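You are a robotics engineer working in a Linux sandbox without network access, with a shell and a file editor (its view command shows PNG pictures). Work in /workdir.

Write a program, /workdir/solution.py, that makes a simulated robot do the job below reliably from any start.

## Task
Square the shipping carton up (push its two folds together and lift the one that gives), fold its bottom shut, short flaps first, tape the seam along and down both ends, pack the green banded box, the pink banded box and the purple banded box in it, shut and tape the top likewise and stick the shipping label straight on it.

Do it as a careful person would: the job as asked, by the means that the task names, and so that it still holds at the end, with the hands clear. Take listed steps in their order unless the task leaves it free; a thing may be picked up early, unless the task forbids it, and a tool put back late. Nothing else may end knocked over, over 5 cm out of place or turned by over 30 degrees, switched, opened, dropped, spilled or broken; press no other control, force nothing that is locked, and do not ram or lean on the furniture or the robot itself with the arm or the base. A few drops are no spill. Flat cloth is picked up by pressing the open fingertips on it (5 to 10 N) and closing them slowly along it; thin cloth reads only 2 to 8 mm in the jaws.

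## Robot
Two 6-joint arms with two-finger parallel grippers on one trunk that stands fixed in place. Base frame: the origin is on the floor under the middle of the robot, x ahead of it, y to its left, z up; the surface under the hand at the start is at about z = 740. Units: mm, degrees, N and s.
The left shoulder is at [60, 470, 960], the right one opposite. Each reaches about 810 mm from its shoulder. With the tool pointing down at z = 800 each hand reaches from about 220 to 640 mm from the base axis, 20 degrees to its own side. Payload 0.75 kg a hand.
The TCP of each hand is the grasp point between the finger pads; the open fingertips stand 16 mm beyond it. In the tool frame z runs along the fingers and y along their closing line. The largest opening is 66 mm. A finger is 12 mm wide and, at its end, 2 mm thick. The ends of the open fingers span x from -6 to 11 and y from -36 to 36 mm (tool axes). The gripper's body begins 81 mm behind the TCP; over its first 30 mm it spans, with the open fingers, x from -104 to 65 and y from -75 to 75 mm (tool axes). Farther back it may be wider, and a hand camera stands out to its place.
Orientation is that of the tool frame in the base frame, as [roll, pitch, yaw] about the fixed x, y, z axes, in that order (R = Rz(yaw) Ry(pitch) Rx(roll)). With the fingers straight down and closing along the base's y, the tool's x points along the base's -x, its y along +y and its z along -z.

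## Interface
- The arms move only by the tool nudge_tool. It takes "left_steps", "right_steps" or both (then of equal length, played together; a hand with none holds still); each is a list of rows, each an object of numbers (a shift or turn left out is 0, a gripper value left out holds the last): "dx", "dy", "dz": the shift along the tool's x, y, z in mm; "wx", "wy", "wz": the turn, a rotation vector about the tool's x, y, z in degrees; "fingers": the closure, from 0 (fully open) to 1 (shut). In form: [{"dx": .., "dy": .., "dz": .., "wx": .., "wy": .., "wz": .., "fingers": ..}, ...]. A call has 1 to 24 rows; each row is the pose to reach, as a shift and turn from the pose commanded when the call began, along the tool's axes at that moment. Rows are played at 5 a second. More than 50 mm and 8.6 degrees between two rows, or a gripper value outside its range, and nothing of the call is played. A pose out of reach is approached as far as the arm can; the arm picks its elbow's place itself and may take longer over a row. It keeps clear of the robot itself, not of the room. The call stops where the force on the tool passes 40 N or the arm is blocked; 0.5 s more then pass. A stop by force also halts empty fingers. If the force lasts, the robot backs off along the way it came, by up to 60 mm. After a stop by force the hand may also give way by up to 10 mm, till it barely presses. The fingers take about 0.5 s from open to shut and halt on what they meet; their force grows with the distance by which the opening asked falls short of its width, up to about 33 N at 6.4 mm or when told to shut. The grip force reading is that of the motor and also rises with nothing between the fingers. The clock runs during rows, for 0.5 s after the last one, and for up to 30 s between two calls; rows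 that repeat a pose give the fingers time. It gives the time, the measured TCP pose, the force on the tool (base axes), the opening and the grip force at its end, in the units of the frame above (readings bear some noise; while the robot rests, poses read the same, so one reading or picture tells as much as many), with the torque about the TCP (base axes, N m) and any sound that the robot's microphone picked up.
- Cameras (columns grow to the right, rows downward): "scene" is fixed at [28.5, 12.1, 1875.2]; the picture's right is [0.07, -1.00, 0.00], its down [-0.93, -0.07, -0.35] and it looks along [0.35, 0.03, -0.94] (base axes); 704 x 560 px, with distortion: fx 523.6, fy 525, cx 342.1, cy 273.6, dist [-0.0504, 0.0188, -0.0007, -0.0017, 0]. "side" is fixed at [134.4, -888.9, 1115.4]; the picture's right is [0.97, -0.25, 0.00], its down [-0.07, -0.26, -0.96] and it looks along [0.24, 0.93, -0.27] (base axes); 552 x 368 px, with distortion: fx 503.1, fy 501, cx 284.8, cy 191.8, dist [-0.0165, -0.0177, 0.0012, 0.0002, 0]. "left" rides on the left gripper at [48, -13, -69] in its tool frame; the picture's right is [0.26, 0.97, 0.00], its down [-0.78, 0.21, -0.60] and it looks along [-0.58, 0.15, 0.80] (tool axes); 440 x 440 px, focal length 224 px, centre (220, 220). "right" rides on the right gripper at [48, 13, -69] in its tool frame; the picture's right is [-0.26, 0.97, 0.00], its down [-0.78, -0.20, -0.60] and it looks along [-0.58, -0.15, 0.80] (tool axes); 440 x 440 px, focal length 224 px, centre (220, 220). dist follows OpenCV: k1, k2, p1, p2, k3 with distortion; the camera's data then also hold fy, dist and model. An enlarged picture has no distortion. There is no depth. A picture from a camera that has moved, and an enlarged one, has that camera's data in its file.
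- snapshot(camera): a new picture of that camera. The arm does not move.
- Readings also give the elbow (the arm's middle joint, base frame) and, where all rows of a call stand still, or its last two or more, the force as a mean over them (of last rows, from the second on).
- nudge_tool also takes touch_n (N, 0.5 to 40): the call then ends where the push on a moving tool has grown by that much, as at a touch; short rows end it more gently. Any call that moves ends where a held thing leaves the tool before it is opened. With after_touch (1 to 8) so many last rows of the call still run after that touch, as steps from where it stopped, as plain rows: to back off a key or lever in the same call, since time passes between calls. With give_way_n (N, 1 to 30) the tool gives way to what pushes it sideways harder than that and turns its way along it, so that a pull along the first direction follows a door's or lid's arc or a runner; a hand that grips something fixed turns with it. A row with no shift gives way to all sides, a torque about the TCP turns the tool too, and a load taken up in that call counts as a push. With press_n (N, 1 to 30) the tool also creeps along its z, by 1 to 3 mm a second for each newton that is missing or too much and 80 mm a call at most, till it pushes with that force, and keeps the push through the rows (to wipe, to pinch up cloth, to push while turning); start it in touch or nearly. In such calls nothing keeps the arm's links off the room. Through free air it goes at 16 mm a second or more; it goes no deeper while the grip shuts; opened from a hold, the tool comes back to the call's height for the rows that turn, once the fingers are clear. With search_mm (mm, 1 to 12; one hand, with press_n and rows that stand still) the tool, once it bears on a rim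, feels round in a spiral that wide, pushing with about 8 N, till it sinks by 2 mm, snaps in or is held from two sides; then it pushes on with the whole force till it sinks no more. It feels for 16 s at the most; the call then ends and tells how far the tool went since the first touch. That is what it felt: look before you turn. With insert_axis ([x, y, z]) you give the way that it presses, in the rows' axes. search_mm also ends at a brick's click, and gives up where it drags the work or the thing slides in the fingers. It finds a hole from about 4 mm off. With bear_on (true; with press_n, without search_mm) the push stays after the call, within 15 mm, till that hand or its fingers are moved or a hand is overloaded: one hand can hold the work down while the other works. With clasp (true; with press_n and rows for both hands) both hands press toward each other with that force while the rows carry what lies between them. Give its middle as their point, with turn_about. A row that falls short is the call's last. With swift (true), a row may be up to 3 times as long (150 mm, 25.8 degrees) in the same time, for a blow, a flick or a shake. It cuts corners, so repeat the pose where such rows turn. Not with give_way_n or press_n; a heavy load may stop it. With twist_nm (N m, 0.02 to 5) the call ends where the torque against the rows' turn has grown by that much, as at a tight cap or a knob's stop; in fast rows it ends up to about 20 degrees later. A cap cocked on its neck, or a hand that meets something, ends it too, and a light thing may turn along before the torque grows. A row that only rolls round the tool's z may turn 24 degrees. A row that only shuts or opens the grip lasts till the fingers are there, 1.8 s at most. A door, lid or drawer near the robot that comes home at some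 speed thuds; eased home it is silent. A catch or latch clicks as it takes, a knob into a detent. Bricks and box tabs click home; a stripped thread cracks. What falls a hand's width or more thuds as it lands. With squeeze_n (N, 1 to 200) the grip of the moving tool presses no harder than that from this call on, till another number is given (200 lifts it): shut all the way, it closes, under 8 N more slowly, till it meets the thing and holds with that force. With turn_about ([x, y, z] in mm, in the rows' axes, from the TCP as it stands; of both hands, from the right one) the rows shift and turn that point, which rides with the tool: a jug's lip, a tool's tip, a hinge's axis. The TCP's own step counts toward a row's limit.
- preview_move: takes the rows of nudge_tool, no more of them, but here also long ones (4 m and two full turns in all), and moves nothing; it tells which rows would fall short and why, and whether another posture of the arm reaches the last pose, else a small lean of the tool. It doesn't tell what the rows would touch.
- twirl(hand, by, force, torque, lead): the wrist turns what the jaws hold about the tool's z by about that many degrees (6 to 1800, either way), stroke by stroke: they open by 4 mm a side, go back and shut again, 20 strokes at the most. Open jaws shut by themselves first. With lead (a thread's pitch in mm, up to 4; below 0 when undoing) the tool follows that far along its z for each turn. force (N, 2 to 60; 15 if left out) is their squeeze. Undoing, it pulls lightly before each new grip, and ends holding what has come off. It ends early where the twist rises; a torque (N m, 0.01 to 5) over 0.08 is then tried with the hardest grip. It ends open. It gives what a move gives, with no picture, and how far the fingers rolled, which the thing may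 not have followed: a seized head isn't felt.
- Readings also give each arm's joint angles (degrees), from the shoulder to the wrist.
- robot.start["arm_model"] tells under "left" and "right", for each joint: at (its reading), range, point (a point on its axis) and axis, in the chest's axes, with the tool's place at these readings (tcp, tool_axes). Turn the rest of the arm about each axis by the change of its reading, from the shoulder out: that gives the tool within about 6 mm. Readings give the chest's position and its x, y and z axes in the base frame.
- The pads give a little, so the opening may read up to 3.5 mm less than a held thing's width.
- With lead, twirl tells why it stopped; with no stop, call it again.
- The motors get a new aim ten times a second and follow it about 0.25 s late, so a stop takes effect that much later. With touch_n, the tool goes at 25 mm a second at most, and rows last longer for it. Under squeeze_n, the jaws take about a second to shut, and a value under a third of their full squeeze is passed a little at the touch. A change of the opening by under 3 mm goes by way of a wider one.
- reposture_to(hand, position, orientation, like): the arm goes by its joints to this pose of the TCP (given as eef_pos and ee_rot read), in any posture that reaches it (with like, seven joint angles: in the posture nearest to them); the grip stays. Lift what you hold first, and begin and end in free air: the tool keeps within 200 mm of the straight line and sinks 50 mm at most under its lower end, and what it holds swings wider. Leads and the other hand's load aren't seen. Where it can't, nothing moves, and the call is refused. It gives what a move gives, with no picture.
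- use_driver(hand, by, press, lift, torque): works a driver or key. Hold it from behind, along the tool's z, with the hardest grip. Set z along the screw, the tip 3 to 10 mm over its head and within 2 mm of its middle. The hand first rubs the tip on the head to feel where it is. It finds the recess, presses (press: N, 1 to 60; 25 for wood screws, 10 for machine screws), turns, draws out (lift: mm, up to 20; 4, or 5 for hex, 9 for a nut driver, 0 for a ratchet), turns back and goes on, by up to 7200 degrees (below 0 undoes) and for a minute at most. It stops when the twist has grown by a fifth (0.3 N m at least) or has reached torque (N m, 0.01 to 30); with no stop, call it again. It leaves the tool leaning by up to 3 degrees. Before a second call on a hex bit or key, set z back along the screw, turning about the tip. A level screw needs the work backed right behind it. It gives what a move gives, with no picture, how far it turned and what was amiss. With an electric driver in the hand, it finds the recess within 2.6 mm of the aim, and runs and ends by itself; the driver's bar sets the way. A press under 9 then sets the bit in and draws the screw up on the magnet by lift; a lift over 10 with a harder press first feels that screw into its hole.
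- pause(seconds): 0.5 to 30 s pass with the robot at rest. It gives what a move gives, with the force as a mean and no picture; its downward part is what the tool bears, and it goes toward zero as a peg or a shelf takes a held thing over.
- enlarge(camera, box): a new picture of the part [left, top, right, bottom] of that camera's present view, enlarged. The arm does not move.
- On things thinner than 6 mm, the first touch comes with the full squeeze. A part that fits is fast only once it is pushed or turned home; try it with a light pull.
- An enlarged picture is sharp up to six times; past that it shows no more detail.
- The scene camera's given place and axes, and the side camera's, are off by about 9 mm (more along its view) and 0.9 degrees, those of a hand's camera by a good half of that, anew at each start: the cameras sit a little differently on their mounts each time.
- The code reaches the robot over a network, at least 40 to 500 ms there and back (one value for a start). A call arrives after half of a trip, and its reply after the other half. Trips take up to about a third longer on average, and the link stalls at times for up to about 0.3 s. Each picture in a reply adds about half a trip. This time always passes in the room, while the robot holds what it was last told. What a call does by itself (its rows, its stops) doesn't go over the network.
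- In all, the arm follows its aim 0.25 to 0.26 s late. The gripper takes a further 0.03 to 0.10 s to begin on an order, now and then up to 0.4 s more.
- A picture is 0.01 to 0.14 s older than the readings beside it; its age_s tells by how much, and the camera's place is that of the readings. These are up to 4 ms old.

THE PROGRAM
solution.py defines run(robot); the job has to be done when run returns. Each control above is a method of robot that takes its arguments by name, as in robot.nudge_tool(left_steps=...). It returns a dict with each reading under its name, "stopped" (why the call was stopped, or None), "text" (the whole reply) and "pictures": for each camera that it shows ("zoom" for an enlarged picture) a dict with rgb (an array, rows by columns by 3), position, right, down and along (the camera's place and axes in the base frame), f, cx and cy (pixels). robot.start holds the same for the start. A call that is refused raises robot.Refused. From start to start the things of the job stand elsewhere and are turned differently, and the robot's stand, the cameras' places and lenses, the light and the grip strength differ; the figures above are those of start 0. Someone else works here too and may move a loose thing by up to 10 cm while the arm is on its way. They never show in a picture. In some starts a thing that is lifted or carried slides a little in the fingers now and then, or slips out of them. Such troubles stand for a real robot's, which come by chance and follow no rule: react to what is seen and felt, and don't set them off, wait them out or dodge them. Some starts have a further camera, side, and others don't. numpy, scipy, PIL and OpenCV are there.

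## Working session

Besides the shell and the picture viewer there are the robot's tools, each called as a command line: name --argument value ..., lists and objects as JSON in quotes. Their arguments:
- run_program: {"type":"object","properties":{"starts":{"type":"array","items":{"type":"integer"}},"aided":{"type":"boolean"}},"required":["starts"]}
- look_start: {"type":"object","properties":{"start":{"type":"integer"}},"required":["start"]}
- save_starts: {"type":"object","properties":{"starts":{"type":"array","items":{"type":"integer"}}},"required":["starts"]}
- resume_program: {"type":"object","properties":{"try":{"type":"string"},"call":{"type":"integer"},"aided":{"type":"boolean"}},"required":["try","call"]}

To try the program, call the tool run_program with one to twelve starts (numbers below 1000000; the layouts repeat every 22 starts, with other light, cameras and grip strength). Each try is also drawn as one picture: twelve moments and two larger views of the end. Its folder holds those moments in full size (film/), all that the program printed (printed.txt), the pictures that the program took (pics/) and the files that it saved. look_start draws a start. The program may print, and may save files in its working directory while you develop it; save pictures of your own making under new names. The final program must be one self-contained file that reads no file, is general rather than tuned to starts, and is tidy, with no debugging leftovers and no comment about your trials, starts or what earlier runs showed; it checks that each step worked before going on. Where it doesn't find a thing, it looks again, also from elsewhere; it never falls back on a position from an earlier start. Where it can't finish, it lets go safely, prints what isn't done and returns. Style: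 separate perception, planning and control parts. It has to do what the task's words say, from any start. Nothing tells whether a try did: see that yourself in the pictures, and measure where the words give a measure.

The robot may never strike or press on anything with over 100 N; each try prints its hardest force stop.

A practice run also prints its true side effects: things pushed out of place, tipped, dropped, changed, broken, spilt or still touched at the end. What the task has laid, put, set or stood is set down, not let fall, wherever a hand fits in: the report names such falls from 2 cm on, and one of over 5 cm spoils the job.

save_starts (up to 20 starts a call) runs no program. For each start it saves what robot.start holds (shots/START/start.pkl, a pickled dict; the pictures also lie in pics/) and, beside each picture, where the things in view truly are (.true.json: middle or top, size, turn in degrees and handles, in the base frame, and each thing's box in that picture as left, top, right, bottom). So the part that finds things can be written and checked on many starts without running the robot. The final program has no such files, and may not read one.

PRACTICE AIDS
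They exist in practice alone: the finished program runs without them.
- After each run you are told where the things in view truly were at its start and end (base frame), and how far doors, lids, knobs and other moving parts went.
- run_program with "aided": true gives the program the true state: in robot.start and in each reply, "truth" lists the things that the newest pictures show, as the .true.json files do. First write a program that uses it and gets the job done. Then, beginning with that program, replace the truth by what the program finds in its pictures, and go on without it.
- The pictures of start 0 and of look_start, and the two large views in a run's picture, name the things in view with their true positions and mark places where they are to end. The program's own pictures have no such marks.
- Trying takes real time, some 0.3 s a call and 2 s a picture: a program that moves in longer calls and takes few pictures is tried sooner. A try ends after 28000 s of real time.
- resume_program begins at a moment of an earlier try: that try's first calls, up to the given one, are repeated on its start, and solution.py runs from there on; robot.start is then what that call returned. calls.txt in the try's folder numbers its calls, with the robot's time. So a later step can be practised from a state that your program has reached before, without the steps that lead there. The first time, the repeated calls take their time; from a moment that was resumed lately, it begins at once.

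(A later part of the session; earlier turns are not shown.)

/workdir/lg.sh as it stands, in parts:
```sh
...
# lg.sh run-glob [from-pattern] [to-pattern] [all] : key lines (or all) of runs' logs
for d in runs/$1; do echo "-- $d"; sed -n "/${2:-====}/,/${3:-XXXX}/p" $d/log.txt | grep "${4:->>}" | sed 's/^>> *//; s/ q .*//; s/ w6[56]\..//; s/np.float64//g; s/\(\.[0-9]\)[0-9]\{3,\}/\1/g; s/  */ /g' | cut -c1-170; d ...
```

```bash
cd /workdir; sed -n '/==== fold_bottom_longs/,$p' runs/056_start14/log.txt | cut -c1-170 | sed 's/ w[0-9.]* q/ q/'
```

```text
>> ==== fold_bottom_longs #107 t244
>>     #108 true [382.4  25.  888.1] az 89.7 up [   0    0 -100] th 88 leB=96 riB=93
>>     seen [389.7  27.8  89.   91.2] 1.00 0.79
  #109 t249 l tip 511 215 1021 err 1.9 0.5 0.4 r0.5 F -14 1 -2 q 10 32 66 54 91 -97
  #109 t249 r tip 269 -115 1020 err -4.9 1.8 -3.7 r0.3 F 0 1 5 q 63 -16 125 -12 29 21
>>     #110 true [382.4  25.  888. ] az 89.7 up [   0    0 -100] th 88 leB=96 riB=93
>>     seen [389.8  27.6  89.4  91.4] 1.00 0.80
  #111 t251 l tip 508 66 1021 err 1.2 2.3 -0.9 r0.5 F -17 7 -2 q 25 43 46 54 83 -80
  #111 t251 r tip 272 74 1020 err 1.1 0.3 -0.9 r0.5 F -4 -12 -3 q 73 16 85 -20 40 33
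  #112 t252 l tip 508 66 1021 err 2.4 1.2 -1.8 r0.4 F 15 -7 3 q 26 43 46 54 83 -80
  #113 t253 l tip 508 66 1021 err 0.1 1.5 -1.3 r0.4 F -2 0 -3 q 25 43 46 54 84 -80
  #114 t258 l tip 410 67 964 err 5.0 1.4 0.7 r1.1 F 2 0 8 q 31 25 88 60 65 -98
  #114 t258 r tip 372 72 963 err -11.4 7.4 -0.5 r1.3 F -1 5 10 q 62 26 81 -8 31 16
  #116 t279 l tip 454 66 1028 err 1.7 2.3 -0.9 r0.4 F -13 7 -3 q 28 30 68 55 76 -86
  #116 t279 r tip 329 73 1026 err 1.6 1.4 -3.9 r0.3 F 0 2 -6 q 66 20 78 -11 40 21
  #117 t281 l tip 456 216 1058 err 5.2 1.8 -3.0 r0.6 F 14 -3 1 q 11 19 79 55 90 -96
  #117 t281 r tip 327 -97 1056 err -1.8 2.4 3.5 r0.5 F 5 8 1 q 54 -10 110 2 36 1
  #118 t285 l tip 320 320 1080 err -3.4 -0.8 2.1 r1.1 F 6 -2 5 q 25 -25 111 9 77 -23
  #118 t285 r tip 320 -320 1080 err -0.1 1.4 1.4 r1.2 F 1 1 -5 q 22 -24 109 12 78 -27
>> ==== over #118 t285
>>     #119 true [386.   32.6 888.1] az 92.7 up [   0    0 -100] th 90 baB=53 frB=54 leB=96 riB=92
>>     seen [391.3  35.1  92.9  89.7] 1.00 0.78
  #120 t288 l tip 383 197 976 err 1.2 -0.2 -1.9 r0.2 F -7 4 0 q 28 3 106 29 60 -69
  #120 t288 r tip 400 -127 975 err -0.8 1.8 -1.2 r0.4 F -8 -7 0 q 31 12 97 40 59 -75
>>     #121 true [386.   32.6 888. ] az 92.7 up [   0    0 -100] th 90 baB=53 frB=54 leB=96 riB=92
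>>     seen [391.3  34.9  92.8  89. ] 1.00 0.79
  #122 t289 l tip 384 181 920 err -0.7 -1.2 0.6 r0.2 F 2 0 5 q 31 8 110 31 51 -72
  #122 t289 r tip 398 -111 920 err 0.2 -0.3 0.8 r0.2 F 2 1 4 q 33 17 100 44 52 -80
  #123 t291 l tip 385 159 920 err 3.0 1.5 0.7 r0.5 F -8 12 0 q 33 10 106 30 51 -69
  #123 t291 r tip 397 -89 920 err 2.2 -1.7 -2.1 r0.6 F -8 -14 1 q 35 19 98 44 50 -78
  #124 t297 l tip 249 41 918 err 2.5 0.4 -3.6 r0.8 F -4 4 3 q 71 9 110 -18 36 33
  #124 t297 r tip 461 -91 918 err 2.9 -4.7 -3.2 r0.7 F 3 -5 4 q 28 38 67 41 77 -92
  #125 t298 l tip 249 41 918 err 1.2 1.8 -4.5 r1.0 F -1 2 2 q 71 9 110 -17 36 33
  #125 t298 r tip 461 -91 918 err 2.0 -4.2 -6.9 r1.0 F -4 -3 1 q 29 38 67 40 77 -92
  #126 t299 l tip 228 54 920 err 3.1 2.8 -5.9 r1.2 F 3 -10 -2 q 73 6 114 -19 36 37
  #126 t299 r tip 482 -104 920 err -0.4 0.7 -3.1 r0.6 F -15 -7 -1 q 27 40 61 40 80 -92
  #127 t300 l tip 217 61 976 err 0.7 0.8 -5.7 r1.2 F 1 -1 -6 q 75 0 110 -17 46 34
  #127 t300 r tip 493 -111 976 err 0.9 1.1 -3.5 r0.7 F -17 -8 -3 q 25 41 50 39 90 -86
  #128 t304 l tip 320 320 1080 err -3.7 -2.7 5.0 r0.8 F 1 -1 -7 q 25 -25 110 8 77 -23
  #128 t304 r tip 320 -320 1080 err 1.4 -0.4 0.9 r0.7 F 7 3 6 q 22 -24 109 12 78 -27
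>> ==== take_gun #128 t304
  #129 t310 r tip 381 -297 927 err -1.3 1.2 -1.1 r0.4 F 1 0 4 q 37 -10 132 -29 36 -124
>>     homed [ 421.9 -273.     5. ] [ 420.  -270.9    5.1] 0.96 0.94
  #131 t312 r tip 380 -295 837 err 0.8 0.8 2.4 r0.4 F 2 0 4 q 38 3 138 -56 22 -92
>>     homed [ 420.  -270.9    5.1] [ 420.5 -270.4    5.1] 0.84 0.98
  #133 t313 r tip 380 -295 807 err -1.2 3.4 -1.7 r0.3 F 2 1 4 q 38 9 139 -76 19 -71
  #134 t314 r tip 380 -295 807 err -0.9 2.7 -0.8 r0.4 F 6 4 -6 q 38 9 139 -76 19 -72
  #135 t315 r tip 380 -295 807 err -1.0 2.6 -0.8 r0.3 F 5 3 -5 q 38 9 139 -76 19 -72
  #136 t316 r tip 380 -295 807 err -0.9 3.3 0.4 r0.9 F 6 6 -5 q 38 9 139 -75 19 -73
  #137 t318 r tip 380 -295 757 err 3.2 2.1 1.7 r0.6 F -4 -4 6 q 38 20 139 -109 20 -37
>> gun width 21.9
>> grip [-46.5 -17.1  26.7] [0.2 0.7 0. ]
  #140 t324 r tip 401 -254 913 err -3.2 -3.5 -2.7 r1.0 F -13 -5 -5 q 22 27 82 18 96 -142
  #141 t327 r tip 467 -239 988 err -2.6 -1.4 -10.1 r1.8 F 2 0 -9 q 13 28 71 38 96 -106
>> ==== tape #142 t327
>>     #143 true [350.7 -26.6 888. ] az 145.2 up [   0    0 -100] th 90 baB=53 frB=53 leB=96 riB=92
>>     seen [357.1 -25.6 145.2  89.7] 1.00 0.77
  #144 t331 r tip 547 -211 1134 err -1.5 -5.4 -0.8 r0.8 F 17 2 0 q 12 10 79 52 59 -50
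  #145 t334 l tip 337 -11 1052 err 0.5 1.5 -5.2 r0.9 F -4 12 -3 q 67 17 74 -21 62 40
  #146 t335 l tip 337 -11 1052 err 2.5 -0.3 0.4 r0.5 F 0 1 -3 q 67 18 72 -22 62 41
  #147 t336 l tip 337 -11 1052 err -0.4 0.2 -4.9 r0.9 F 5 -12 3 q 67 18 73 -21 62 40
  #148 t337 l tip 337 -11 1052 err 1.8 -0.6 -1.0 r0.3 F 0 0 -3 q 67 18 73 -22 62 41
  #149 t340 l tip 337 -11 960 err 1.8 3.9 -0.7 r0.7 F -2 -1 14 q 67 20 87 -26 47 49
  #150 t342 l tip 337 -11 957 err 1.9 4.0 2.1 r0.6 F -3 3 23 q 67 20 87 -26 46 49
  #151 t342 l tip 337 -11 959 err 1.9 4.2 0.0 r0.8 F -4 6 11 q 67 20 87 -26 47 49
>> top [0.  0.  2.1]
  #152 t345 r tip 564 -150 1056 err -2.4 1.5 6.0 r0.5 F -2 0 -1 q 19 19 81 58 48 -53
  #153 t346 r tip 564 -150 1056 err -0.8 0.3 2.4 r0.4 F -4 -3 -2 q 19 19 81 58 48 -54
  #154 t347 r tip 564 -150 1056 err -0.2 0.1 2.5 r0.5 F -13 -4 -6 q 19 19 81 58 48 -53
  #155 t348 r tip 564 -150 1056 err 0.5 0.0 3.2 r0.3 F -14 -4 -7 q 19 19 81 58 48 -53
  #156 t350 r tip 545 -137 1056 err -2.1 3.3 4.6 r2.1 F 21 2 -3 q 22 17 84 59 46 -52
     !! ['heard: rip']
  #157 t352 r tip 545 -137 1104 err -6.5 4.2 1.7 r1.4 F 6 -2 -12 q 22 15 78 53 51 -44
     !! ['heard: rip']
  #158 t356 r tip 516 -117 1136 err 1.0 0.0 4.4 r0.9 F 16 7 0 q 27 11 77 43 49 -36
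  #159 t357 r tip 515 -116 1134 err 1.7 -2.3 -1.6 r1.9 F 10 4 -1 q 27 11 78 42 48 -39
     !! ['heard: rip']
  #160 t358 r tip 515 -116 1130 err 2.3 -3.3 0.9 r2.1 F 14 6 5 q 27 11 79 43 47 -40
  #161 t359 r tip 515 -116 1129 err 2.6 -3.8 1.5 r2.5 F 13 6 4 q 27 11 79 43 47 -40
  #162 t360 r tip 515 -116 1127 err 2.6 -4.4 1.4 r3.0 F 13 5 3 q 27 10 80 43 47 -41
  #163 t360 r tip 515 -116 1126 err 3.0 -4.8 1.3 r3.4 F 11 3 2 q 27 11 80 43 47 -42
  #164 t361 r tip 515 -116 1123 err 2.4 -5.8 -1.4 r3.8 F 11 4 0 q 27 10 81 43 46 -42
>> lid 63.93384146984556
  #165 t365 r tip 450 -71 1123 err 24.8 -25.0 -6.3 r7.9 F 19 3 -1 q 35 5 89 29 36 -35
     !! ['heard: rip']
  #166 t370 l tip 366 39 989 err 6.3 4.3 0.8 r0.9 F -9 6 -1 q 39 17 93 53 56 -84
  #167 t372 l tip 366 39 960 err 7.9 5.4 0.9 r1.4 F 5 -2 20 q 38 19 96 56 52 -89
  #168 t373 l tip 366 39 961 err 6.1 6.3 -0.1 r1.2 F -1 -1 10 q 38 18 96 55 53 -89
  #169 t378 r tip 355 -5 1130 err 23.4 -16.0 -1.8 r8.0 F 5 -8 -3 q 59 2 91 -25 34 10
  #170 t380 r tip 339 6 1131 err -3.9 1.9 9.9 r2.6 F -4 -8 0 q 66 2 89 -32 37 21
  #171 t385 r tip 246 71 1116 err -3.4 0.0 3.9 r0.9 F 1 -11 -2 q 86 13 82 -58 54 39
     !! ['heard: snap, rip']
  #172 t388 r tip 207 98 1110 err -4.9 1.7 0.9 r1.1 F 1 -14 -4 q 92 20 74 -62 62 39
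     !! ['heard: rip, rip']
  #173 t393 r tip 148 139 1061 err -6.0 4.2 20.4 r4.9 F -3 5 7 q 100 35 61 -75 73 30
     !! ['heard: rip']
  #174 t394 r tip 152 136 1059 err 21.1 -3.5 16.7 r6.0 F -4 20 1 q 98 34 64 -76 74 30
     !! ['heard: rip']
  #175 t397 r tip 152 136 1005 err 21.4 -0.9 29.7 r11.6 F 0 4 10 q 98 37 69 -80 72 33
  #176 t401 r tip 181 116 1178 err -5.4 3.6 2.0 r1.0 F 0 4 -10 q 94 24 52 -51 70 29
     !! ['heard: rip']
  #177 t404 r tip 446 -68 1183 err -1.0 -3.6 7.3 r1.4 F -10 -8 -12 q 41 3 78 18 44 -17
     !! ['heard: snap']
  #178 t407 l tip 366 39 1028 err 6.8 2.4 -4.0 r1.1 F 1 -2 -7 q 39 15 88 50 59 -78
  #179 t409 l tip 320 320 1080 err -0.3 -0.5 -0.8 r0.9 F 7 -3 4 q 24 -25 111 9 76 -23
  #180 t413 r tip 558 -195 1174 err 2.5 -1.8 5.0 r0.8 F -14 -3 -12 q 14 15 65 47 63 -40
>> ==== put_gun_back #180 t413
  #181 t416 r tip 467 -239 988 err -0.7 5.3 3.2 r1.0 F 1 1 -1 q 14 26 71 38 94 -105
  #183 t419 r tip 401 -254 925 err 2.8 3.4 0.7 r0.9 F 17 7 -6 q 23 27 79 19 97 -142
  #184 t420 r tip 401 -254 925 err 2.1 2.5 2.2 r0.5 F 15 6 -7 q 23 27 79 19 97 -141
  #185 t421 r tip 401 -254 925 err 1.7 2.2 2.2 r0.5 F 17 7 -5 q 23 27 79 19 97 -141
  #186 t422 r tip 401 -254 925 err 1.6 2.1 2.3 r0.6 F 17 6 -5 q 23 27 79 18 97 -141
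  #187 t427 r tip 384 -291 759 err 5.2 7.9 5.1 r1.6 F 2 2 2 q 38 20 138 -112 20 -34
  #188 t428 r tip 384 -291 757 err 4.5 7.0 5.0 r1.6 F 1 -1 0 q 38 20 138 -113 21 -33
  #190 t431 r tip 358 -293 800 err 6.2 7.8 9.4 r1.9 F 6 4 -6 q 41 8 142 -87 20 -57
  #191 t433 r tip 358 -293 910 err -2.8 1.5 5.9 r0.9 F 1 0 -7 q 41 -12 137 -34 34 -115
  #192 t438 l tip 320 320 1080 err -0.6 0.7 -1.3 r0.3 F -5 2 -5 q 24 -25 110 8 77 -23
  #192 t438 r tip 320 -320 1080 err 0.9 -1.8 -1.2 r0.3 F 1 2 -6 q 22 -24 110 11 78 -27
>> ==== back #192 t438
>>     #193 true [317.7  19.1 887.9] az 154.1 up [   0    0 -100] th 92 baB=90 frB=90 leB=96 riB=92
>>     seen [354.2   6.  154.1  90.4] 1.00 0.29
>>     #194 true [317.7  19.1 887.9] az 154.1 up [   0    0 -100] th 92 baB=90 frB=90 leB=96 riB=92
>>     seen [323.9  20.8 154.   88.2] 1.00 0.85
  #195 t443 l tip 178 92 976 err 2.0 0.9 -2.4 r1.0 F 0 2 4 q 80 -7 118 -20 47 42
  #195 t443 r tip 470 -50 975 err 1.0 -0.3 -8.5 r1.0 F -18 -11 -4 q 32 45 43 38 88 -78
>>     #196 true [317.7  19.  887.8] az 154.1 up [   0    0 -100] th 92 baB=90 frB=90 leB=96 riB=92
>>     seen [324.2  20.6 154.   87.8] 0.94 0.86
  #197 t444 l tip 193 85 920 err 5.0 3.5 1.2 r0.8 F 0 -2 4 q 77 -2 123 -23 36 44
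  #197 t444 r tip 456 -44 920 err -2.5 2.8 -8.1 r0.8 F 18 11 -2 q 34 43 57 39 78 -85
  #198 t446 l tip 193 85 920 err 2.0 0.7 -1.5 r0.3 F -2 7 0 q 78 -1 123 -23 35 45
  #198 t446 r tip 456 -44 920 err -3.2 2.6 -4.6 r0.8 F 17 12 -1 q 34 43 57 39 78 -84
  #199 t446 l tip 193 85 920 err -0.4 3.1 -2.9 r0.8 F 0 0 -6 q 78 -1 123 -22 36 44
  #199 t446 r tip 456 -44 920 err -1.4 1.1 0.8 r0.9 F 13 7 -3 q 34 42 57 39 78 -85
  #200 t448 l tip 193 85 920 err 0.3 0.1 -1.1 r0.2 F -1 0 -4 q 78 -1 122 -22 35 44
  #201 t450 l tip 212 75 920 err -2.2 -2.6 -1.5 r0.6 F -10 8 0 q 75 1 119 -20 35 39
  #201 t450 r tip 436 -34 920 err 3.1 -4.1 -0.7 r1.0 F 23 7 -1 q 35 39 62 40 75 -84
  #202 t455 l tip 375 150 918 err 5.7 -0.8 2.8 r1.3 F 1 5 4 q 34 10 107 32 50 -70
  #202 t455 r tip 375 -100 918 err 4.2 -4.0 4.5 r1.0 F 2 -5 3 q 36 14 105 45 47 -78
  #203 t456 l tip 375 150 918 err 5.4 -0.5 1.9 r1.1 F 1 0 5 q 34 11 107 32 50 -71
  #203 t456 r tip 375 -100 918 err 2.3 -3.5 2.7 r0.6 F 3 -1 4 q 36 14 105 45 47 -79
  #204 t458 l tip 375 174 920 err 2.5 -3.0 0.4 r0.5 F 10 -6 -3 q 32 8 109 32 51 -74
  #204 t458 r tip 375 -124 920 err -4.0 3.4 3.1 r0.7 F 9 7 -3 q 34 11 108 46 49 -81
  #205 t459 l tip 375 188 976 err 2.0 -1.7 0.7 r0.5 F 1 0 -6 q 30 3 105 29 61 -70
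  #205 t459 r tip 375 -138 976 err -1.5 -0.2 3.6 r0.6 F 0 1 -7 q 32 6 104 41 57 -75
  #206 t461 l tip 320 320 1080 err -0.3 -2.2 3.3 r0.9 F 7 -2 5 q 25 -25 110 8 77 -23
  #206 t461 r tip 320 -320 1080 err -3.5 -0.3 2.2 r1.1 F 6 4 4 q 23 -25 110 11 78 -25
>> ==== flip #206 t461
>>     #207 true [372.5  23.1 887.9] az 89.3 up [   0    0 -100] th 92 baB=90 frB=90 leB=96 riB=92
>>     seen [379.4  25.7  88.6  87.4] 1.00 0.90
  #208 t467 l tip 383 195 970 err 2.8 -1.2 3.1 r1.2 F 2 0 5 q 20 3 114 55 59 83
  #208 t467 r tip 375 -144 971 err -0.3 2.0 0.1 r0.6 F 3 -1 4 q 28 5 111 57 53 90
>>     #209 true [372.5  23.1 887.9] az 89.3 up [   0    0 -100] th 92 baB=90 frB=90 leB=96 riB=92
>>     seen [379.4  25.7  88.7  87.4] 1.00 0.88
  #210 t469 l tip 383 172 860 err 2.3 2.3 1.4 r0.2 F 1 2 4 q 23 18 119 67 47 64
  #210 t469 r tip 376 -121 860 err -2.1 1.8 0.7 r0.5 F 2 0 4 q 31 19 116 74 42 67
  #211 t470 l tip 383 172 860 err 0.9 -0.9 0.3 r0.3 F 1 -1 4 q 24 18 119 68 47 63
  #211 t470 r tip 376 -121 860 err -1.2 1.8 -0.4 r0.5 F -8 -3 2 q 31 20 116 74 42 68
  #212 t471 r tip 376 -121 860 err -1.4 2.0 -0.4 r0.3 F 7 5 -4 q 31 20 116 75 42 67
  #213 t472 r tip 376 -121 860 err -3.3 0.3 -2.1 r0.6 F 2 1 -3 q 31 20 116 74 42 68
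  #214 t474 l tip 382 150 860 err 7.9 6.5 -1.7 r1.9 F -6 18 1 q 26 19 117 69 45 67
  #214 t474 r tip 377 -99 860 err 4.1 -5.0 -1.5 r0.5 F -10 -20 2 q 33 21 113 74 41 70
  #215 t480 l tip 405 166 933 err 4.0 1.6 0.7 r0.6 F -7 12 5 q 15 28 121 103 81 -53
  #215 t480 r tip 400 -83 933 err -3.2 1.2 -3.6 r0.9 F -9 -14 2 q 27 31 116 117 75 -54
  #216 t486 l tip 366 213 889 err -0.6 -0.6 -1.3 r0.7 F 10 6 -6 q 17 12 122 61 57 -107
  #216 t486 r tip 365 -35 889 err 5.8 -3.3 0.4 r0.8 F -7 -16 0 q 39 25 100 64 47 -87
  #217 t487 l tip 360 220 854 err 2.3 -1.4 12.5 r6.3 F -4 1 0 q 20 11 124 56 49 -105
  #217 t487 r tip 360 -29 854 err 9.1 -5.1 14.5 r6.3 F 5 6 0 q 42 26 99 54 41 -80
>>   !! #217 ['stopped in row 4 (left hand): the force on the tool passed its limit at 40 N (the readings are from after the stop); the commanded pose is now the measured
>> TROUBLE the robot stopped (stopped in row 4 (left hand): the force on the tool passed its limit at 40 N (the readings are from after the stop); the commanded pose is n
```

```bash
cd /workdir && for s in 11 5; do echo; sed -n '/==== lay_out/,$p' runs/056_start$s/log.txt | cut -c1-170 | sed 's/ w[0-9.]* q/ q/; s/np.float64//g' | (grep '>>'; true) ; tail -22 runs/056_start$s/log.txt | grep -v '>>' | cut -c1-170; done
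```

```text
>> ==== lay_out #42 t93
>> target [358.  70.  90.]
>>     #43 true [442.1  -8.6 747.1] az 93.1 up [100   5   0] th 2 
>>     seen [436.1  -9.9  93.1   2.2] 1.00 0.97
>>     #44 true [442.1  -8.6 747.1] az 93.1 up [100   5   0] th 2 
>>     seen [436.   -9.9  93.1   2.3] 1.00 0.97
>>     #46 true [442.   -8.5 747.1] az 93.2 up [100   6   0] th 2 
>>     seen [436.   -9.8  93.    2.3] 0.56 1.00
>> met [ 0.   0.  -0.4] [ 0.   0.  -1.2]
>>     #56 true [375.   68.3 746.7] az 93.7 up [100   6   0] th 2 
>>     seen [368.8  67.6  93.6   2.3] 0.63 1.00
>>     #57 true [375.   68.3 746.7] az 93.7 up [100   6   0] th 2 
>>     seen [368.7  67.6  93.6   2.3] 0.63 1.00
>>     #59 true [375.   68.3 746.7] az 93.7 up [100   6   0] th 2 
>>     seen [368.7  67.6  93.6   2.3] 0.62 1.00
>> met [ 0.   0.  -0.4] [ 0.   0.  -1.9]
>>     #66 true [367.9  68.8 746.7] az 90.0 up [100   0   0] th 2 
>>     seen [361.7  68.2  90.    2.3] 0.62 1.00
>> ==== square #66 t124
>>     #67 true [367.9  68.8 746.7] az 90.0 up [100   0   0] th 2 
>>     seen [361.6  68.3  90.    2.4] 0.62 1.00
>>     #69 true [367.9  68.8 746.6] az 90.0 up [100   0   0] th 2 
>>     seen [361.7  68.1  90.    2.2] 0.86 1.00
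>> table [ 0.   0.  -0.6] [ 0.   0.  -2.5]
>> height {'left': (742.9194749069749), 'right': (745.7700285253804)} {'left': (0.801542715142773), 'right': (1.958318395379365)}
>> height {'left': (742.9194749069749), 'right': (745.7700285253804)} {'left': (-1.0682416861149022), 'right': (-0.132090351930742
>> rise 0 7 span 409.9
>> rise 20 9 span 409.4
>> rise 45 11 span 409.2
>> rise 70 12 span 409.1
>> rise 70 15 span 408.5
>>   !! #81 ['stopped in row 4 (right hand): the force on the tool passed its limit at 40 N (the readings are from after the stop); the commanded pose is now the measured
>> TROUBLE the robot stopped (stopped in row 4 (right hand): the force on the tool passed its limit at 40 N (the readings are from after the stop); the commanded pose is 
  #75 t137 l tip 362 277 742 err 2.5 -1.5 -0.3 r0.5 F -8 9 6 w0.0 q 34 26 118 -3 32 -55
  #75 t137 r tip 362 -136 744 err -0.5 1.4 1.8 r0.3 F -7 -9 4 w0.1 q 42 33 105 21 33 -65
  #76 t138 l tip 362 277 742 err 3.4 -1.3 -0.3 r0.6 F -2 8 4 w0.0 q 34 27 118 -2 32 -56
  #76 t138 r tip 362 -136 744 err 0.6 1.9 1.8 r0.3 F -3 -11 4 w0.1 q 42 33 105 21 33 -64
  #77 t139 l tip 362 277 742 err 5.1 -2.4 -0.3 r1.0 F 0 10 3 w0.0 q 34 27 118 -2 32 -56
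  #77 t139 r tip 362 -135 764 err -2.4 0.9 -2.5 r0.6 F 7 -2 -8 w0.1 q 41 30 107 25 33 -68
  #78 t141 l tip 362 277 742 err 5.4 -2.3 -0.3 r1.3 F -1 12 4 w0.0 q 34 27 118 -2 32 -56
  #78 t141 r tip 362 -133 789 err -1.4 1.0 -0.1 r0.7 F 8 -4 -6 w0.1 q 39 26 110 35 33 -78
  #79 t143 l tip 362 277 742 err 5.6 -2.2 -0.4 r1.3 F 0 14 3 w0.0 q 34 27 118 -2 32 -56
  #79 t143 r tip 362 -129 814 err -2.3 0.9 -0.0 r0.9 F 0 -11 -5 w0.1 q 39 23 110 36 36 -78
  #80 t144 l tip 362 277 742 err 5.9 -2.5 -0.2 r1.3 F 0 16 5 w0.0 q 34 27 118 -2 32 -56
  #80 t144 r tip 362 -129 814 err -0.7 1.9 3.7 r1.2 F 0 -16 -4 w0.1 q 39 23 110 36 35 -78
  #81 t145 l tip 362 277 742 err 4.6 -8.3 -0.3 r1.8 F 2 0 2 w0.0 q 34 27 118 -1 31 -56
  #81 t145 r tip 362 -125 834 err -0.8 8.7 5.3 r1.9 F -3 -4 3 w0.1 q 40 21 108 35 37 -75

>> ==== lay_out #42 t96
>> target [428.  50. 108.]
>>     #43 true [445.7  16.4 746.8] az 93.3 up [100   6   0] th 2 
>>     seen [443.8  14.2  93.3   1.9] 1.00 1.00
>>     #44 true [445.7  16.4 746.8] az 93.3 up [100   6   0] th 2 
>>     seen [443.8  14.2  93.3   1.9] 1.00 0.99
>>     #46 true [445.7  16.4 746.7] az 93.3 up [100   6   0] th 2 
>>     seen [444.   13.8  93.2   1.7] 0.57 1.00
>> met [0.  0.  2.7] [ 0.   0.  -0.4]
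>>     #56 true [430.9  47.5 746.7] az 107.2 up [96 30  0] th 2 
>>     seen [429.2  44.8 107.1   2. ] 0.58 1.00
>> ==== square #56 t115
>>     #57 true [430.9  47.5 746.7] az 107.2 up [96 30  0] th 2 
>>     seen [429.2  44.9 107.1   2. ] 0.56 0.99
>>     #59 true [430.9  47.5 746.7] az 107.2 up [96 30  0] th 2 
>>     seen [429.1  45.2 107.2   1.5] 0.74 1.00
>> table [0.  0.  2.2] [ 0.   0.  -1.1]
>> height {'left': (745.745470379908), 'right': (747.2169818542059)} {'left': (0.3205750485282124), 'right': (-1.1673763669945174)
>> height {'left': (745.745470379908), 'right': (747.2169818542059)} {'left': (0.8170916689307433), 'right': (0.10527351054679457)
>> rise 0 7 span 409.1
>> rise 20 9 span 408.3
>> rise 45 11 span 407.6
>> rise 70 12 span 407.8
>> rise 70 15 span 407.4
>>   !! #73 ['stopped in row 4 (right hand): the arm was blocked (hand on something outside); the commanded pose is now the measured one']
>> TROUBLE the robot stopped (stopped in row 4 (right hand): the arm was blocked (hand on something outside); the commanded pose is now the measured one)
  #67 t131 l tip 367 244 745 err 0.5 -0.4 1.1 r0.3 F -8 8 6 w0.0 q 36 29 113 -1 38 -35
  #67 t131 r tip 490 -150 748 err -1.0 2.9 -1.1 r0.7 F -11 -10 3 w0.1 q 31 48 73 18 54 -87
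  #68 t132 l tip 367 244 745 err 0.7 -0.6 1.1 r0.8 F -11 14 7 w0.0 q 36 29 113 -1 38 -35
  #68 t132 r tip 490 -150 748 err -0.2 3.2 -1.0 r0.4 F -10 -15 4 w0.1 q 31 49 73 18 55 -87
  #69 t134 l tip 367 244 745 err 2.2 -1.3 0.9 r0.8 F -9 14 8 w0.0 q 36 29 113 -1 38 -35
  #69 t134 r tip 489 -149 768 err -2.0 1.7 -6.1 r0.7 F 18 -2 -7 w0.1 q 30 47 74 21 56 -90
  #70 t135 l tip 367 244 745 err 2.9 -2.1 0.7 r0.9 F -14 19 8 w0.0 q 36 29 112 0 38 -35
  #70 t135 r tip 489 -147 793 err -0.6 1.5 -3.3 r0.6 F 17 -5 -5 w0.1 q 28 44 75 28 58 -94
  #71 t137 l tip 367 244 745 err 4.0 -2.4 0.8 r1.2 F -8 15 6 w0.0 q 36 29 113 0 37 -35
  #71 t137 r tip 487 -143 818 err 1.3 1.3 -0.1 r0.5 F 4 -13 -4 w0.1 q 28 42 75 30 61 -95
  #72 t138 l tip 367 244 745 err 4.2 -2.5 0.7 r1.2 F -8 18 9 w0.0 q 36 29 112 0 37 -35
  #72 t138 r tip 487 -143 818 err 2.4 2.5 2.8 r0.9 F 12 -13 -1 w0.1 q 28 41 75 30 61 -95
  #73 t140 l tip 367 244 745 err 5.0 -3.3 0.6 r1.5 F 0 1 0 w0.0 q 36 29 112 0 37 -35
  #73 t140 r tip 486 -139 838 err 4.9 -0.9 -2.1 r1.8 F -2 -2 3 w0.1 q 27 40 75 30 61 -94
```

```bash
cd /workdir && cat old/exp/s6.py | sed -n '1,200p' | grep -n "def flip" -A22; tail -8 runs/056_start2/log.txt | cut -c1-170;  sed -n '/==== tape/,/==== put/p' runs/056_start2/log.txt | cut -c1-170 | sed 's/ w[0-9.]* q.*//'
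```

```text
25:def flip(r,m,S):
26-    K,th=truth_box(r); K=upright(K); W=0.45
27-    def c(K,f,P,out=0,up=0,end=44):
28-        F=K@Pose(R=rot_x(f)); x=K.R[:,0]; psi=np.interp(f,[0,45,90,135,180],[end,25,0,-25,-35]); p=vec(0,0,18)
29-        return tuple(Stop((F@tip_at(p+s*X*(124.5+out),aim(90+90*s,psi))).shifted(Z*up),W,push=-s*x*P) for s in (1,-1))
30-    m.move(left=m.left.goal.shifted([0,30,100]),right=m.right.goal.shifted([0,-30,100]))
31-    l,rr=c(K,180,0,50,130)
32-    m.move(left=[Stop(p,W) for p in m.sweep('left',l.pose)],right=[Stop(p,W) for p in m.sweep('right',rr.pose)],turn=8)
33-    both(m,[c(K,180,0,22)]); m.settle(HANDS,2); P=8
34-    both(m,[c(K,180,0),c(K,180,P)],step=5,free=False)
35-    A=Pose([375,30,935],rot_z(90)); B=Pose([370,80,806.5],rot_z(90))
36-    both(m,[c(K.shifted(Z*25),180,P)]+[c(A,f,P) for f in (170,150,135,120,105,90)],step=10,turn=5,free=False); truth_box(r)
37-    both(m,[c(A,f,P) for f in (75,60,45,30)]+[c(A.toward(B,.5),10,P),c(B.shifted(Z*20),0,P,end=55)],step=10,turn=5,free=False); truth_box(r)
38-    both(m,[c(B.shifted(-Z*3),0,P,end=55),c(B.shifted(-Z*3),0,0,end=55)],step=4,free=False); truth_box(r)
39-    both(m,[c(B,0,0,25,end=55),c(B,0,0,45,160,end=55)],step=15); need(truth_box(r)[0].R[2,2]>.99)
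40-def splay(r,m,S):
41-    K,th=truth_box(r); K=upright(K)
42-    def at(y,z,P=0): return Stop(K@tip_at([15,-y,z],aim(180,60)),1,push=-K.R@Y*P),Stop(K@tip_at([-15,y,z],aim(0,60)),1,push=K.R@Y*P)
43-    both(m,[at(52,185)]); m.settle(HANDS,2)
44-    both(m,[at(52,112),at(85,112,1),at(125,108,2)],step=8,free=False); truth_box(r)
45-    r.pause(seconds=6)
46-    both(m,[at(70,125),at(70,190)],step=12,free=False); truth_box(r)
47-    m.move(right=K@tip_at([-230,0,190],aim(0,60)))
  #205 t498 l tip 365 213 889 err 5.4 4.8 -0.3 r1.1 F 12 9 -4 w36.5 q 16 12 122 61 58 -108
  #205 t498 r tip 366 -36 889 err -0.7 0.4 -4.0 r0.5 F -4 -13 0 w36.3 q 40 26 99 64 48 -92
  #206 t500 l tip 360 220 854 err 7.7 -0.9 13.9 r2.5 F 5 11 16 w36.4 q 22 9 125 53 45 -105
  #206 t500 r tip 360 -29 854 err 18.5 -5.7 13.1 r3.0 F -4 -21 15 w35.9 q 44 27 96 43 40 -75
  #207 t501 l tip 360 220 831 err 9.5 -1.2 37.2 r3.3 F 0 1 2 w40.2 q 22 9 125 54 45 -106
  #207 t501 r tip 360 -29 831 err 19.9 -5.6 35.9 r3.4 F 0 -1 0 w35.9 q 44 27 96 45 40 -77
>>   !! #207 ['stopped in row 3 (left hand): the force on the tool passed its limit at 46 N (the readings are from after the stop); the commanded pose is now the measured
>> TROUBLE the robot stopped (stopped in row 3 (left hand): the force on the tool passed its limit at 46 N (the readings are from after the stop); the commanded pose is n
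>> ==== tape #138 t340
>>     #139 true [348.4 -21.  888.1] az 148.0 up [   0    0 -100] th 88 baB=53 frB=53 leB=94 riB=95
>>     seen [356.8 -25.1 148.   93.4] 1.00 0.76
  #140 t344 r tip 556 -201 1138 err -0.3 2.1 0.8 r0.5 F 3 0 -10
  #141 t347 l tip 336 -12 1052 err -0.9 0.9 -5.9 r1.1 F -6 11 -4
  #142 t348 l tip 336 -12 1052 err 2.2 -0.4 -4.1 r0.6 F -1 -2 -3
  #143 t349 l tip 336 -12 1052 err 1.3 0.5 -4.9 r0.8 F 1 -2 -4
  #144 t351 l tip 336 -12 1052 err 0.6 -0.6 -4.7 r0.6 F 3 -8 1
  #145 t354 l tip 336 -12 960 err 1.6 0.3 2.8 r0.3 F 1 -5 16
  #146 t355 l tip 336 -12 957 err 1.6 0.2 5.8 r0.4 F 0 -2 24
  #147 t356 l tip 336 -12 963 err 2.6 2.8 -0.3 r0.8 F 0 2 10
>> top [0.  0.  5.5]
  #148 t358 r tip 570 -139 1059 err -1.4 1.1 6.3 r0.6 F 1 0 0
  #149 t360 r tip 570 -139 1059 err -0.9 0.3 6.1 r0.6 F -16 -4 -7
  #150 t361 r tip 570 -139 1059 err 0.2 0.6 5.9 r0.6 F -16 -5 -7
  #151 t362 r tip 570 -139 1059 err -0.4 0.4 5.6 r0.5 F 0 0 -1
  #152 t364 r tip 551 -127 1059 err -3.4 5.0 0.8 r1.9 F 21 4 -3
     !! ['heard: rip']
  #153 t366 r tip 551 -127 1107 err -5.3 7.7 1.0 r1.9 F 5 -1 -11
  #154 t370 r tip 521 -108 1140 err 0.6 3.1 1.1 r0.9 F 18 8 1
  #155 t372 r tip 519 -107 1137 err 1.2 0.3 1.9 r0.7 F 13 6 5
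     !! ['heard: snap, rip']
  #156 t373 r tip 519 -107 1138 err -0.4 0.1 0.8 r0.9 F -2 1 -5
>> lid 80.30530347809429
  #157 t377 r tip 452 -65 1143 err -0.6 -1.1 1.3 r1.1 F 12 7 7
     !! ['heard: rip, rip']
  #158 t382 l tip 362 40 989 err 5.1 1.4 2.1 r1.1 F -9 6 -1
  #159 t384 l tip 362 40 963 err 7.9 2.5 0.9 r1.3 F 3 -3 17
  #160 t385 l tip 362 40 964 err 7.2 3.7 -0.0 r1.4 F -1 -1 9
  #161 t390 r tip 353 -3 1149 err 0.3 -1.3 0.6 r0.5 F -2 -7 0
     !! ['heard: rip, rip, rip']
  #162 t392 r tip 337 7 1150 err -0.4 -0.9 -1.4 r0.7 F -3 -10 -2
  #163 t398 r tip 240 68 1135 err 0.6 -1.4 -3.7 r1.4 F 0 -8 2
     !! ['heard: rip, rip, rip']
  #164 t400 r tip 199 93 1129 err 0.2 -0.8 -7.8 r1.2 F 2 -13 -2
     !! ['heard: rip']
  #165 t406 r tip 138 131 1067 err -1.5 -0.0 -8.8 r0.9 F 0 1 0
     !! ['heard: rip']
  #166 t407 r tip 138 131 1063 err -2.1 0.2 -8.3 r1.0 F 0 0 1
  #167 t408 r tip 142 129 1061 err 7.1 -2.3 -10.4 r1.6 F -6 17 -5
     !! ['heard: snap, rip']
  #168 t411 r tip 142 129 1007 err 7.9 -4.2 -4.3 r2.1 F -5 4 2
     !! ['heard: rip']
  #169 t416 r tip 173 109 1181 err -4.4 3.5 -10.4 r1.0 F 0 4 -11
     !! ['heard: snap']
  #170 t418 r tip 448 -62 1187 err 1.1 -0.3 3.7 r0.6 F -11 -10 -12
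  #171 t421 l tip 362 40 1028 err 5.7 2.0 -3.3 r0.7 F 0 -1 -6
  #172 t424 l tip 320 320 1080 err -0.0 -1.4 5.3 r1.1 F 7 -2 4
  #173 t427 r tip 567 -184 1178 err -1.1 -0.4 6.8 r0.9 F -16 -4 -13
>> ==== put_gun_back #173 t427
```

View /workdir/runs/056_start14/film.png

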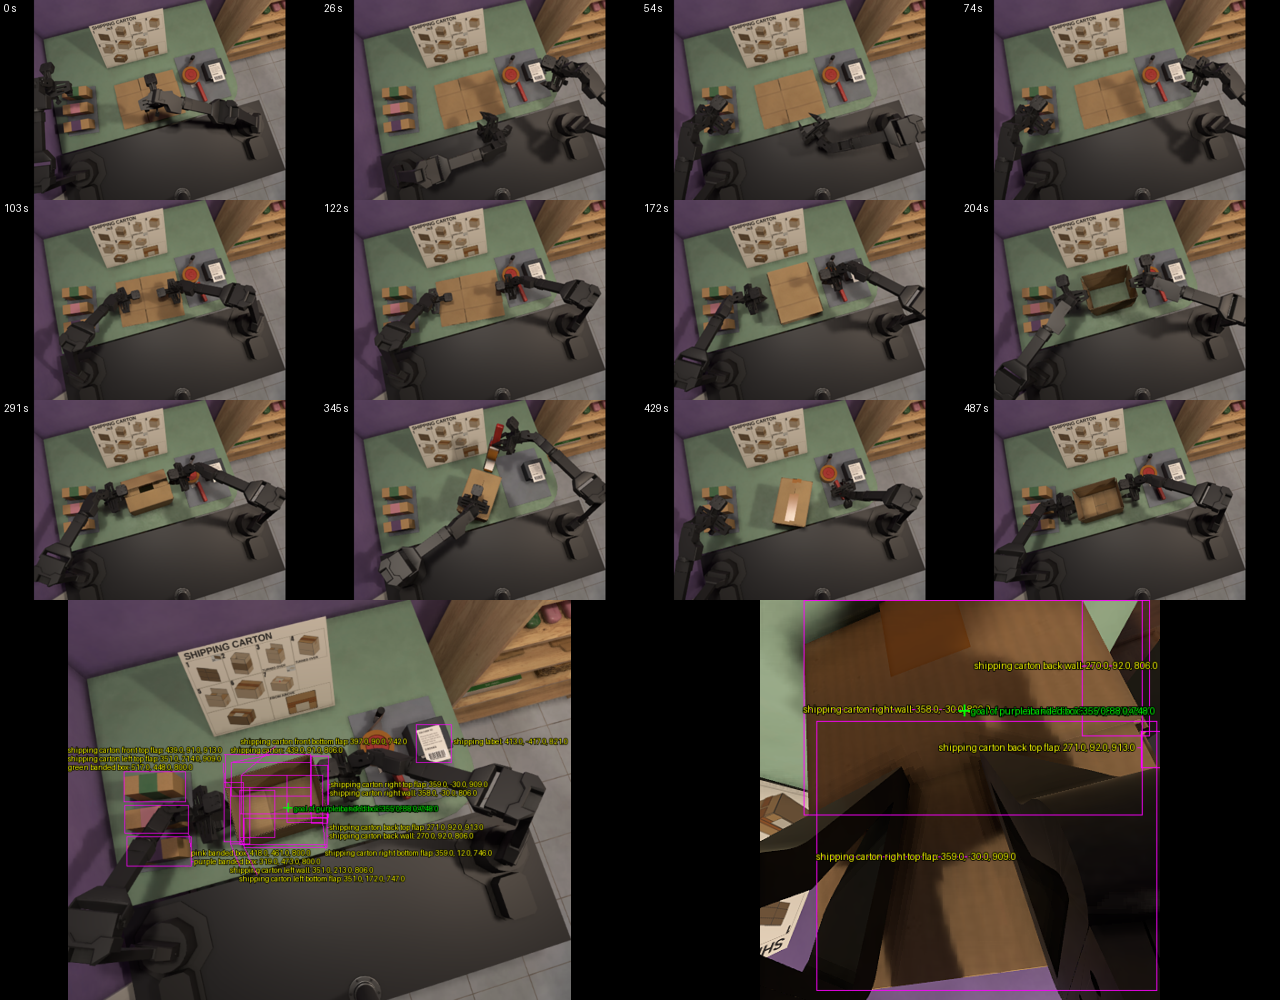

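```bash
cd /workdir && sed -n '/==== flip/,/checkpoint flip/p' runs/039_start14/log.txt | cut -c1-190;  sed -n '/==== flip/,/checkpoint flip/p' runs/040_start14/log.txt | cut -c1-190 | head -30; sed -n '/==== flip/,$p' runs/056_start2/log.txt | cut -c1-170; cat old/exp/s4.py | head -50; cat old/exp/s5.py
```

```text
>> ==== flip
#194 >> box [375.3  42.  887.9] az 89.4 x_z 0.0 up [   0    0 -100] fit 0.6 th 88 baB=90 frB=90 leB=90 riB=90 leT=-0 riT=-0
  #195 t605 l tip 375 220 1003 err -1.1 1.0 -0.9 r0.3 F 0 -2 -6 w0.0 q 11 3 116 65 72 -111
  #195 t605 r tip 375 -140 1003 err -1.8 0.0 -1.0 r0.4 F 0 1 -7 w0.0 q 24 4 114 74 58 -105
  #196 t611 l tip 377 216 1000 err 0.5 2.8 -0.2 r0.3 F 6 -1 -3 w36.0 q 13 0 116 61 66 77
  #196 t611 r tip 373 -132 1000 err 1.2 -3.0 1.7 r0.4 F -2 -1 -6 w36.3 q 26 4 111 66 56 83
  #197 t612 l tip 377 188 870 err 2.5 -2.9 2.2 r0.7 F 2 -1 4 w36.0 q 19 18 122 76 54 53
  #197 t612 r tip 374 -104 870 err -2.8 0.2 -1.2 r0.4 F 1 0 2 w36.3 q 31 22 117 87 47 56
  #198 t613 l tip 377 188 870 err 1.0 -1.2 -0.1 r0.1 F 7 -3 -6 w36.0 q 18 18 123 77 54 52
  #198 t613 r tip 374 -104 870 err -0.4 1.5 -0.9 r0.2 F -6 -5 0 w36.3 q 31 22 116 87 47 56
  #199 t616 l tip 377 166 870 err 7.5 7.3 0.2 r1.3 F -5 18 4 w36.2 q 20 19 122 79 52 52
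  #199 t616 r tip 374 -82 870 err 8.2 -6.4 1.9 r1.5 F -7 -22 6 w36.3 q 32 23 114 88 45 58
  #200 t621 l tip 393 154 932 err 2.3 2.8 -1.8 r0.5 F -7 13 5 w36.3 q 18 27 126 110 78 -50
  #200 t621 r tip 393 -94 932 err -1.5 -0.5 0.6 r0.2 F -9 -14 4 w36.2 q 27 29 120 120 75 -50
  #201 t623 l tip 393 154 935 err -0.1 1.7 -1.2 r0.5 F -8 12 3 w36.3 q 17 29 121 104 82 -58
  #201 t623 r tip 393 -94 935 err -0.6 0.6 1.1 r0.4 F -9 -13 4 w36.2 q 25 31 115 113 78 -57
#202 >> box [371.2  32.4 936.3] az 89.5 x_z -2.0 up [100  -1  -2] fit 0.7 th 88 baB=90 frB=90 leB=90 riB=90 frT=-1 leT=-0 riT=-0
  #203 t628 l tip 375 184 881 err 1.2 3.8 -1.3 r0.7 F 10 7 -7 w35.8 q 20 17 118 64 55 -106
  #203 t628 r tip 375 -65 881 err 2.2 -1.7 2.1 r0.7 F -7 -16 2 w36.1 q 35 24 103 67 48 -94
  #204 t630 l tip 370 204 844 err 1.5 3.5 0.9 r0.6 F 9 8 -5 w35.8 q 24 14 122 53 42 -103
  #204 t630 r tip 370 -44 844 err 5.5 -3.5 3.3 r0.6 F -7 -20 2 w36.1 q 43 27 98 46 38 -77
#205 >> box [368.   81.2 806.3] az 88.0 x_z -0.0 up [  0   0 100] fit 0.5 th 88 frB=90 leB=90 riB=90 baT=1 frT=-1 leT=-0 riT=-0
  #206 t633 l tip 370 204 822 err 1.0 4.3 -3.3 r0.4 F 2 2 3 w35.8 q 24 18 123 57 39 -109
  #206 t633 r tip 370 -44 822 err 5.4 -2.9 2.9 r0.7 F 3 -1 4 w36.1 q 43 30 99 49 36 -81
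#207 >> box [368.1  81.7 806.3] az 88.0 x_z 0.1 up [  0   0 100] fit 0.6 th 88 baB=90 frB=90 leB=90 riB=90 frT=-1 leT=-0 riT=-0
  #208 t636 l tip 370 250 984 err 0.0 2.1 1.2 r0.8 F 2 -1 -6 w35.8 q 17 -4 113 38 64 -86
  #208 t636 r tip 370 -89 984 err 0.8 -2.6 0.2 r0.2 F 0 1 -6 w36.1 q 39 11 95 34 57 -63
#209 >> box [368.   81.5 806.3] az 88.0 x_z -0.0 up [  0   0 100] fit 0.5 th 88 leB=90 riB=90 baT=1 frT=-1 leT=-0 riT=-0
>> checkpoint flip 209
>> ==== flip #195 t473
>>     #196 true [366.5  24.7 888.1] az 93.2 up [   0    0 -100] th 88 baB=90 frB=90 leB=94 riB=95
>>     seen [376.5  21.9  93.8  93.1] 1.00 0.74
  #197 t479 l tip 365 191 970 err 2.2 -0.1 3.5 r0.7 F 2 0 5 w36.2 q 22 -1 120 56 54 85
  #197 t479 r tip 388 -147 970 err 0.3 1.4 -0.4 r0.2 F -8 -6 1 w35.7 q 26 10 105 55 61 82
>>     #198 true [366.5  24.7 888. ] az 93.2 up [   0    0 -100] th 88 baB=90 frB=90 leB=94 riB=95
>>     seen [377.3  21.5  94.1  92.9] 1.00 0.74
  #199 t481 l tip 367 168 860 err 1.7 -0.4 1.7 r0.4 F 3 0 4 w36.2 q 26 14 125 75 42 61
  #199 t481 r tip 388 -125 860 err 1.3 -1.5 -2.3 r0.4 F 2 0 5 w35.7 q 29 24 110 67 50 64
  #200 t482 l tip 367 168 860 err 0.3 -0.4 0.2 r0.2 F -2 0 2 w36.2 q 26 15 125 75 43 60
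  #200 t482 r tip 388 -125 860 err -0.1 -0.4 -2.8 r0.1 F 8 4 -5 w35.7 q 29 24 110 68 50 64
  #201 t483 r tip 388 -125 860 err 0.1 -0.2 -2.6 r0.4 F 0 0 -7 w35.7 q 29 23 110 68 50 64
  #202 t484 r tip 388 -125 860 err 0.6 0.0 -2.0 r0.3 F 0 0 -6 w35.7 q 29 23 110 68 50 64
  #203 t487 l tip 368 146 860 err 4.6 6.4 -2.4 r0.7 F -5 17 3 w36.2 q 28 16 123 76 41 62
  #203 t487 r tip 386 -103 860 err 10.5 -7.1 0.1 r2.6 F -2 -16 4 w36.3 q 30 25 108 68 48 68
  #204 t492 l tip 394 164 933 err -0.1 0.9 -3.9 r0.5 F -8 11 4 w36.2 q 16 27 127 108 81 -59
  #204 t492 r tip 407 -84 933 err 4.1 -1.2 0.9 r0.6 F -8 -12 7 w36.3 q 25 34 110 111 78 -54
  #205 t498 l tip 365 213 889 err 5.4 4.8 -0.3 r1.1 F 12 9 -4 w36.5 q 16 12 122 61 58 -108
  #205 t498 r tip 366 -36 889 err -0.7 0.4 -4.0 r0.5 F -4 -13 0 w36.3 q 40 26 99 64 48 -92
  #206 t500 l tip 360 220 854 err 7.7 -0.9 13.9 r2.5 F 5 11 16 w36.4 q 22 9 125 53 45 -105
  #206 t500 r tip 360 -29 854 err 18.5 -5.7 13.1 r3.0 F -4 -21 15 w35.9 q 44 27 96 43 40 -75
  #207 t501 l tip 360 220 831 err 9.5 -1.2 37.2 r3.3 F 0 1 2 w40.2 q 22 9 125 54 45 -106
  #207 t501 r tip 360 -29 831 err 19.9 -5.6 35.9 r3.4 F 0 -1 0 w35.9 q 44 27 96 45 40 -77
>>   !! #207 ['stopped in row 3 (left hand): the force on the tool passed its limit at 46 N (the readings are from after the stop); the commanded pose is now the measured
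>> TROUBLE the robot stopped (stopped in row 3 (left hand): the force on the tool passed its limit at 46 N (the readings are from after the stop); the commanded pose is n
def tools(r,m,S):
    K,th=truth_box(r); K=upright(K); H=S['H'].shifted([0,5,0]); RT=H.inverse()@RO; m.right.load=2.6
    def P(x,z,l,f=(0,0)): return Stop(gun_at(K,x,z,l)@H,push=K.R@vec(f[0],0,f[1]),at=RT)
    def look(tag,rad=0,cam='side'):
        p=m.right.pose@RT
        if rad: r.zoom(cam,p,rad)
        log('>>',tag,'roller',K.inverse()@p,[l for l in m.reply['text'].split('\n') if 'heard' in l])
    return K,P,look
def tape(r,m,S):
    K,P,look=tools(r,m,S)
    m.move(left=Stop(K@tip_at([25,0,68],aim(180,55)),0,push=-Z*14),free=False)
    m.move(right=[P(-165,30,-10),P(-160,8,-15)],step=15); m.settle(['right']); look('before')
    m.move(right=P(-136.5,8,-15,(5,0)),step=4,free=False); look('touch')
    m.move(right=P(-136.5,56,-15,(5,0)),step=5,free=False); look('up')
    m.move(right=[P(-136.5,62,-15,(1.2,0)),P(-134,80,-12,(1.2,0)),P(-116,82,-10,(0,0))],step=4,free=False); look('corner')
    m.move(right=P(-114,79.3,-10,(0,-6)),step=5,free=False); look('press',70)
    m.move(right=P(-50,79.3,-5,(0,-6)),step=5,free=False); look('top',110)
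    hold=lambda z,P=0: Stop(K@tip_at([30,-58,z],aim(115,40)),1,push=-Z*P)
    m.move(left=[Stop(m.left.goal),m.left.goal.shifted(Z*40),hold(100)]); m.move(left=hold(69,13),step=6,free=False)
    for x in (20,110):
        m.move(right=P(x,79.3,np.interp(x,[-60,110],[-5,40]),(0,-6)),step=5,turn=3,free=False); look(x)
    look('end',110)
def tape2(r,m,S):
    K,P,look=tools(r,m,S)
    m.move(right=[P(120,80,45,(0,-1)),P(138,78,52),P(141,58,58)],step=4,turn=3,free=False); look('corner')
    m.move(right=P(136.5,56,58,(-5,0)),step=4,free=False); look('press',110)
    for z in (30,-5):
        m.move(right=P(136.5,z,58,(-5,0)),step=5,free=False); look(z)
    look('down',110); truth_box(r)
    for l in (50,44,38,32):
        m.move(right=P(136.5+max(0,49-l)*.5,-5,l,(-4,0)),step=3,turn=2,free=False); look(l,70)
    m.move(right=P(175,0,45),step=5,free=False); look('off',110); truth_box(r)
STAGES=[square,stand,shorts,creep,longs,shift,fetch,tape,tape2]
def tape2(r,m,S):
    K,P,look=tools(r,m,S); l=56
    m.move(right=[P(120,80,45,(0,-1)),P(138,78,52),P(143,60,l),P(141,44,l)],step=5,turn=4,free=False); look('free')
    m.move(right=P(136.5,42,l,(-5,0)),step=4,free=False); look('press')
    for z in (28,14,0,-12):
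        m.move(right=P(136.5,z,l,(-5,0)),step=5,free=False); look(z)
    for l in (50,45,40):
        m.move(right=P(136.5+max(0,49-l)*.5,-12,l,(-5,0)),step=6,turn=2,free=False); look(l)
    m.move(right=P(160,0,45),step=6,turn=4,free=False); look('off')
    for z in (30,60,90,120):
        m.move(right=P(170,z,30),step=10,turn=4,free=False); look(z)
    m.move(right=P(-60,120,0),step=30,turn=6)
    m.move(left=[Stop(m.left.goal),Stop(m.left.goal.shifted(Z*60),0),K@tip_at([200,-40,100],aim(160,35))]); r.snapshot(camera='left'); r.zoom('left',K@vec(123,0,30),90); r.zoom('side',K@vec(-123,0,40),90)
STAGES=[square,stand,shorts,creep,longs,shift,fetch,tape,tape2]
```

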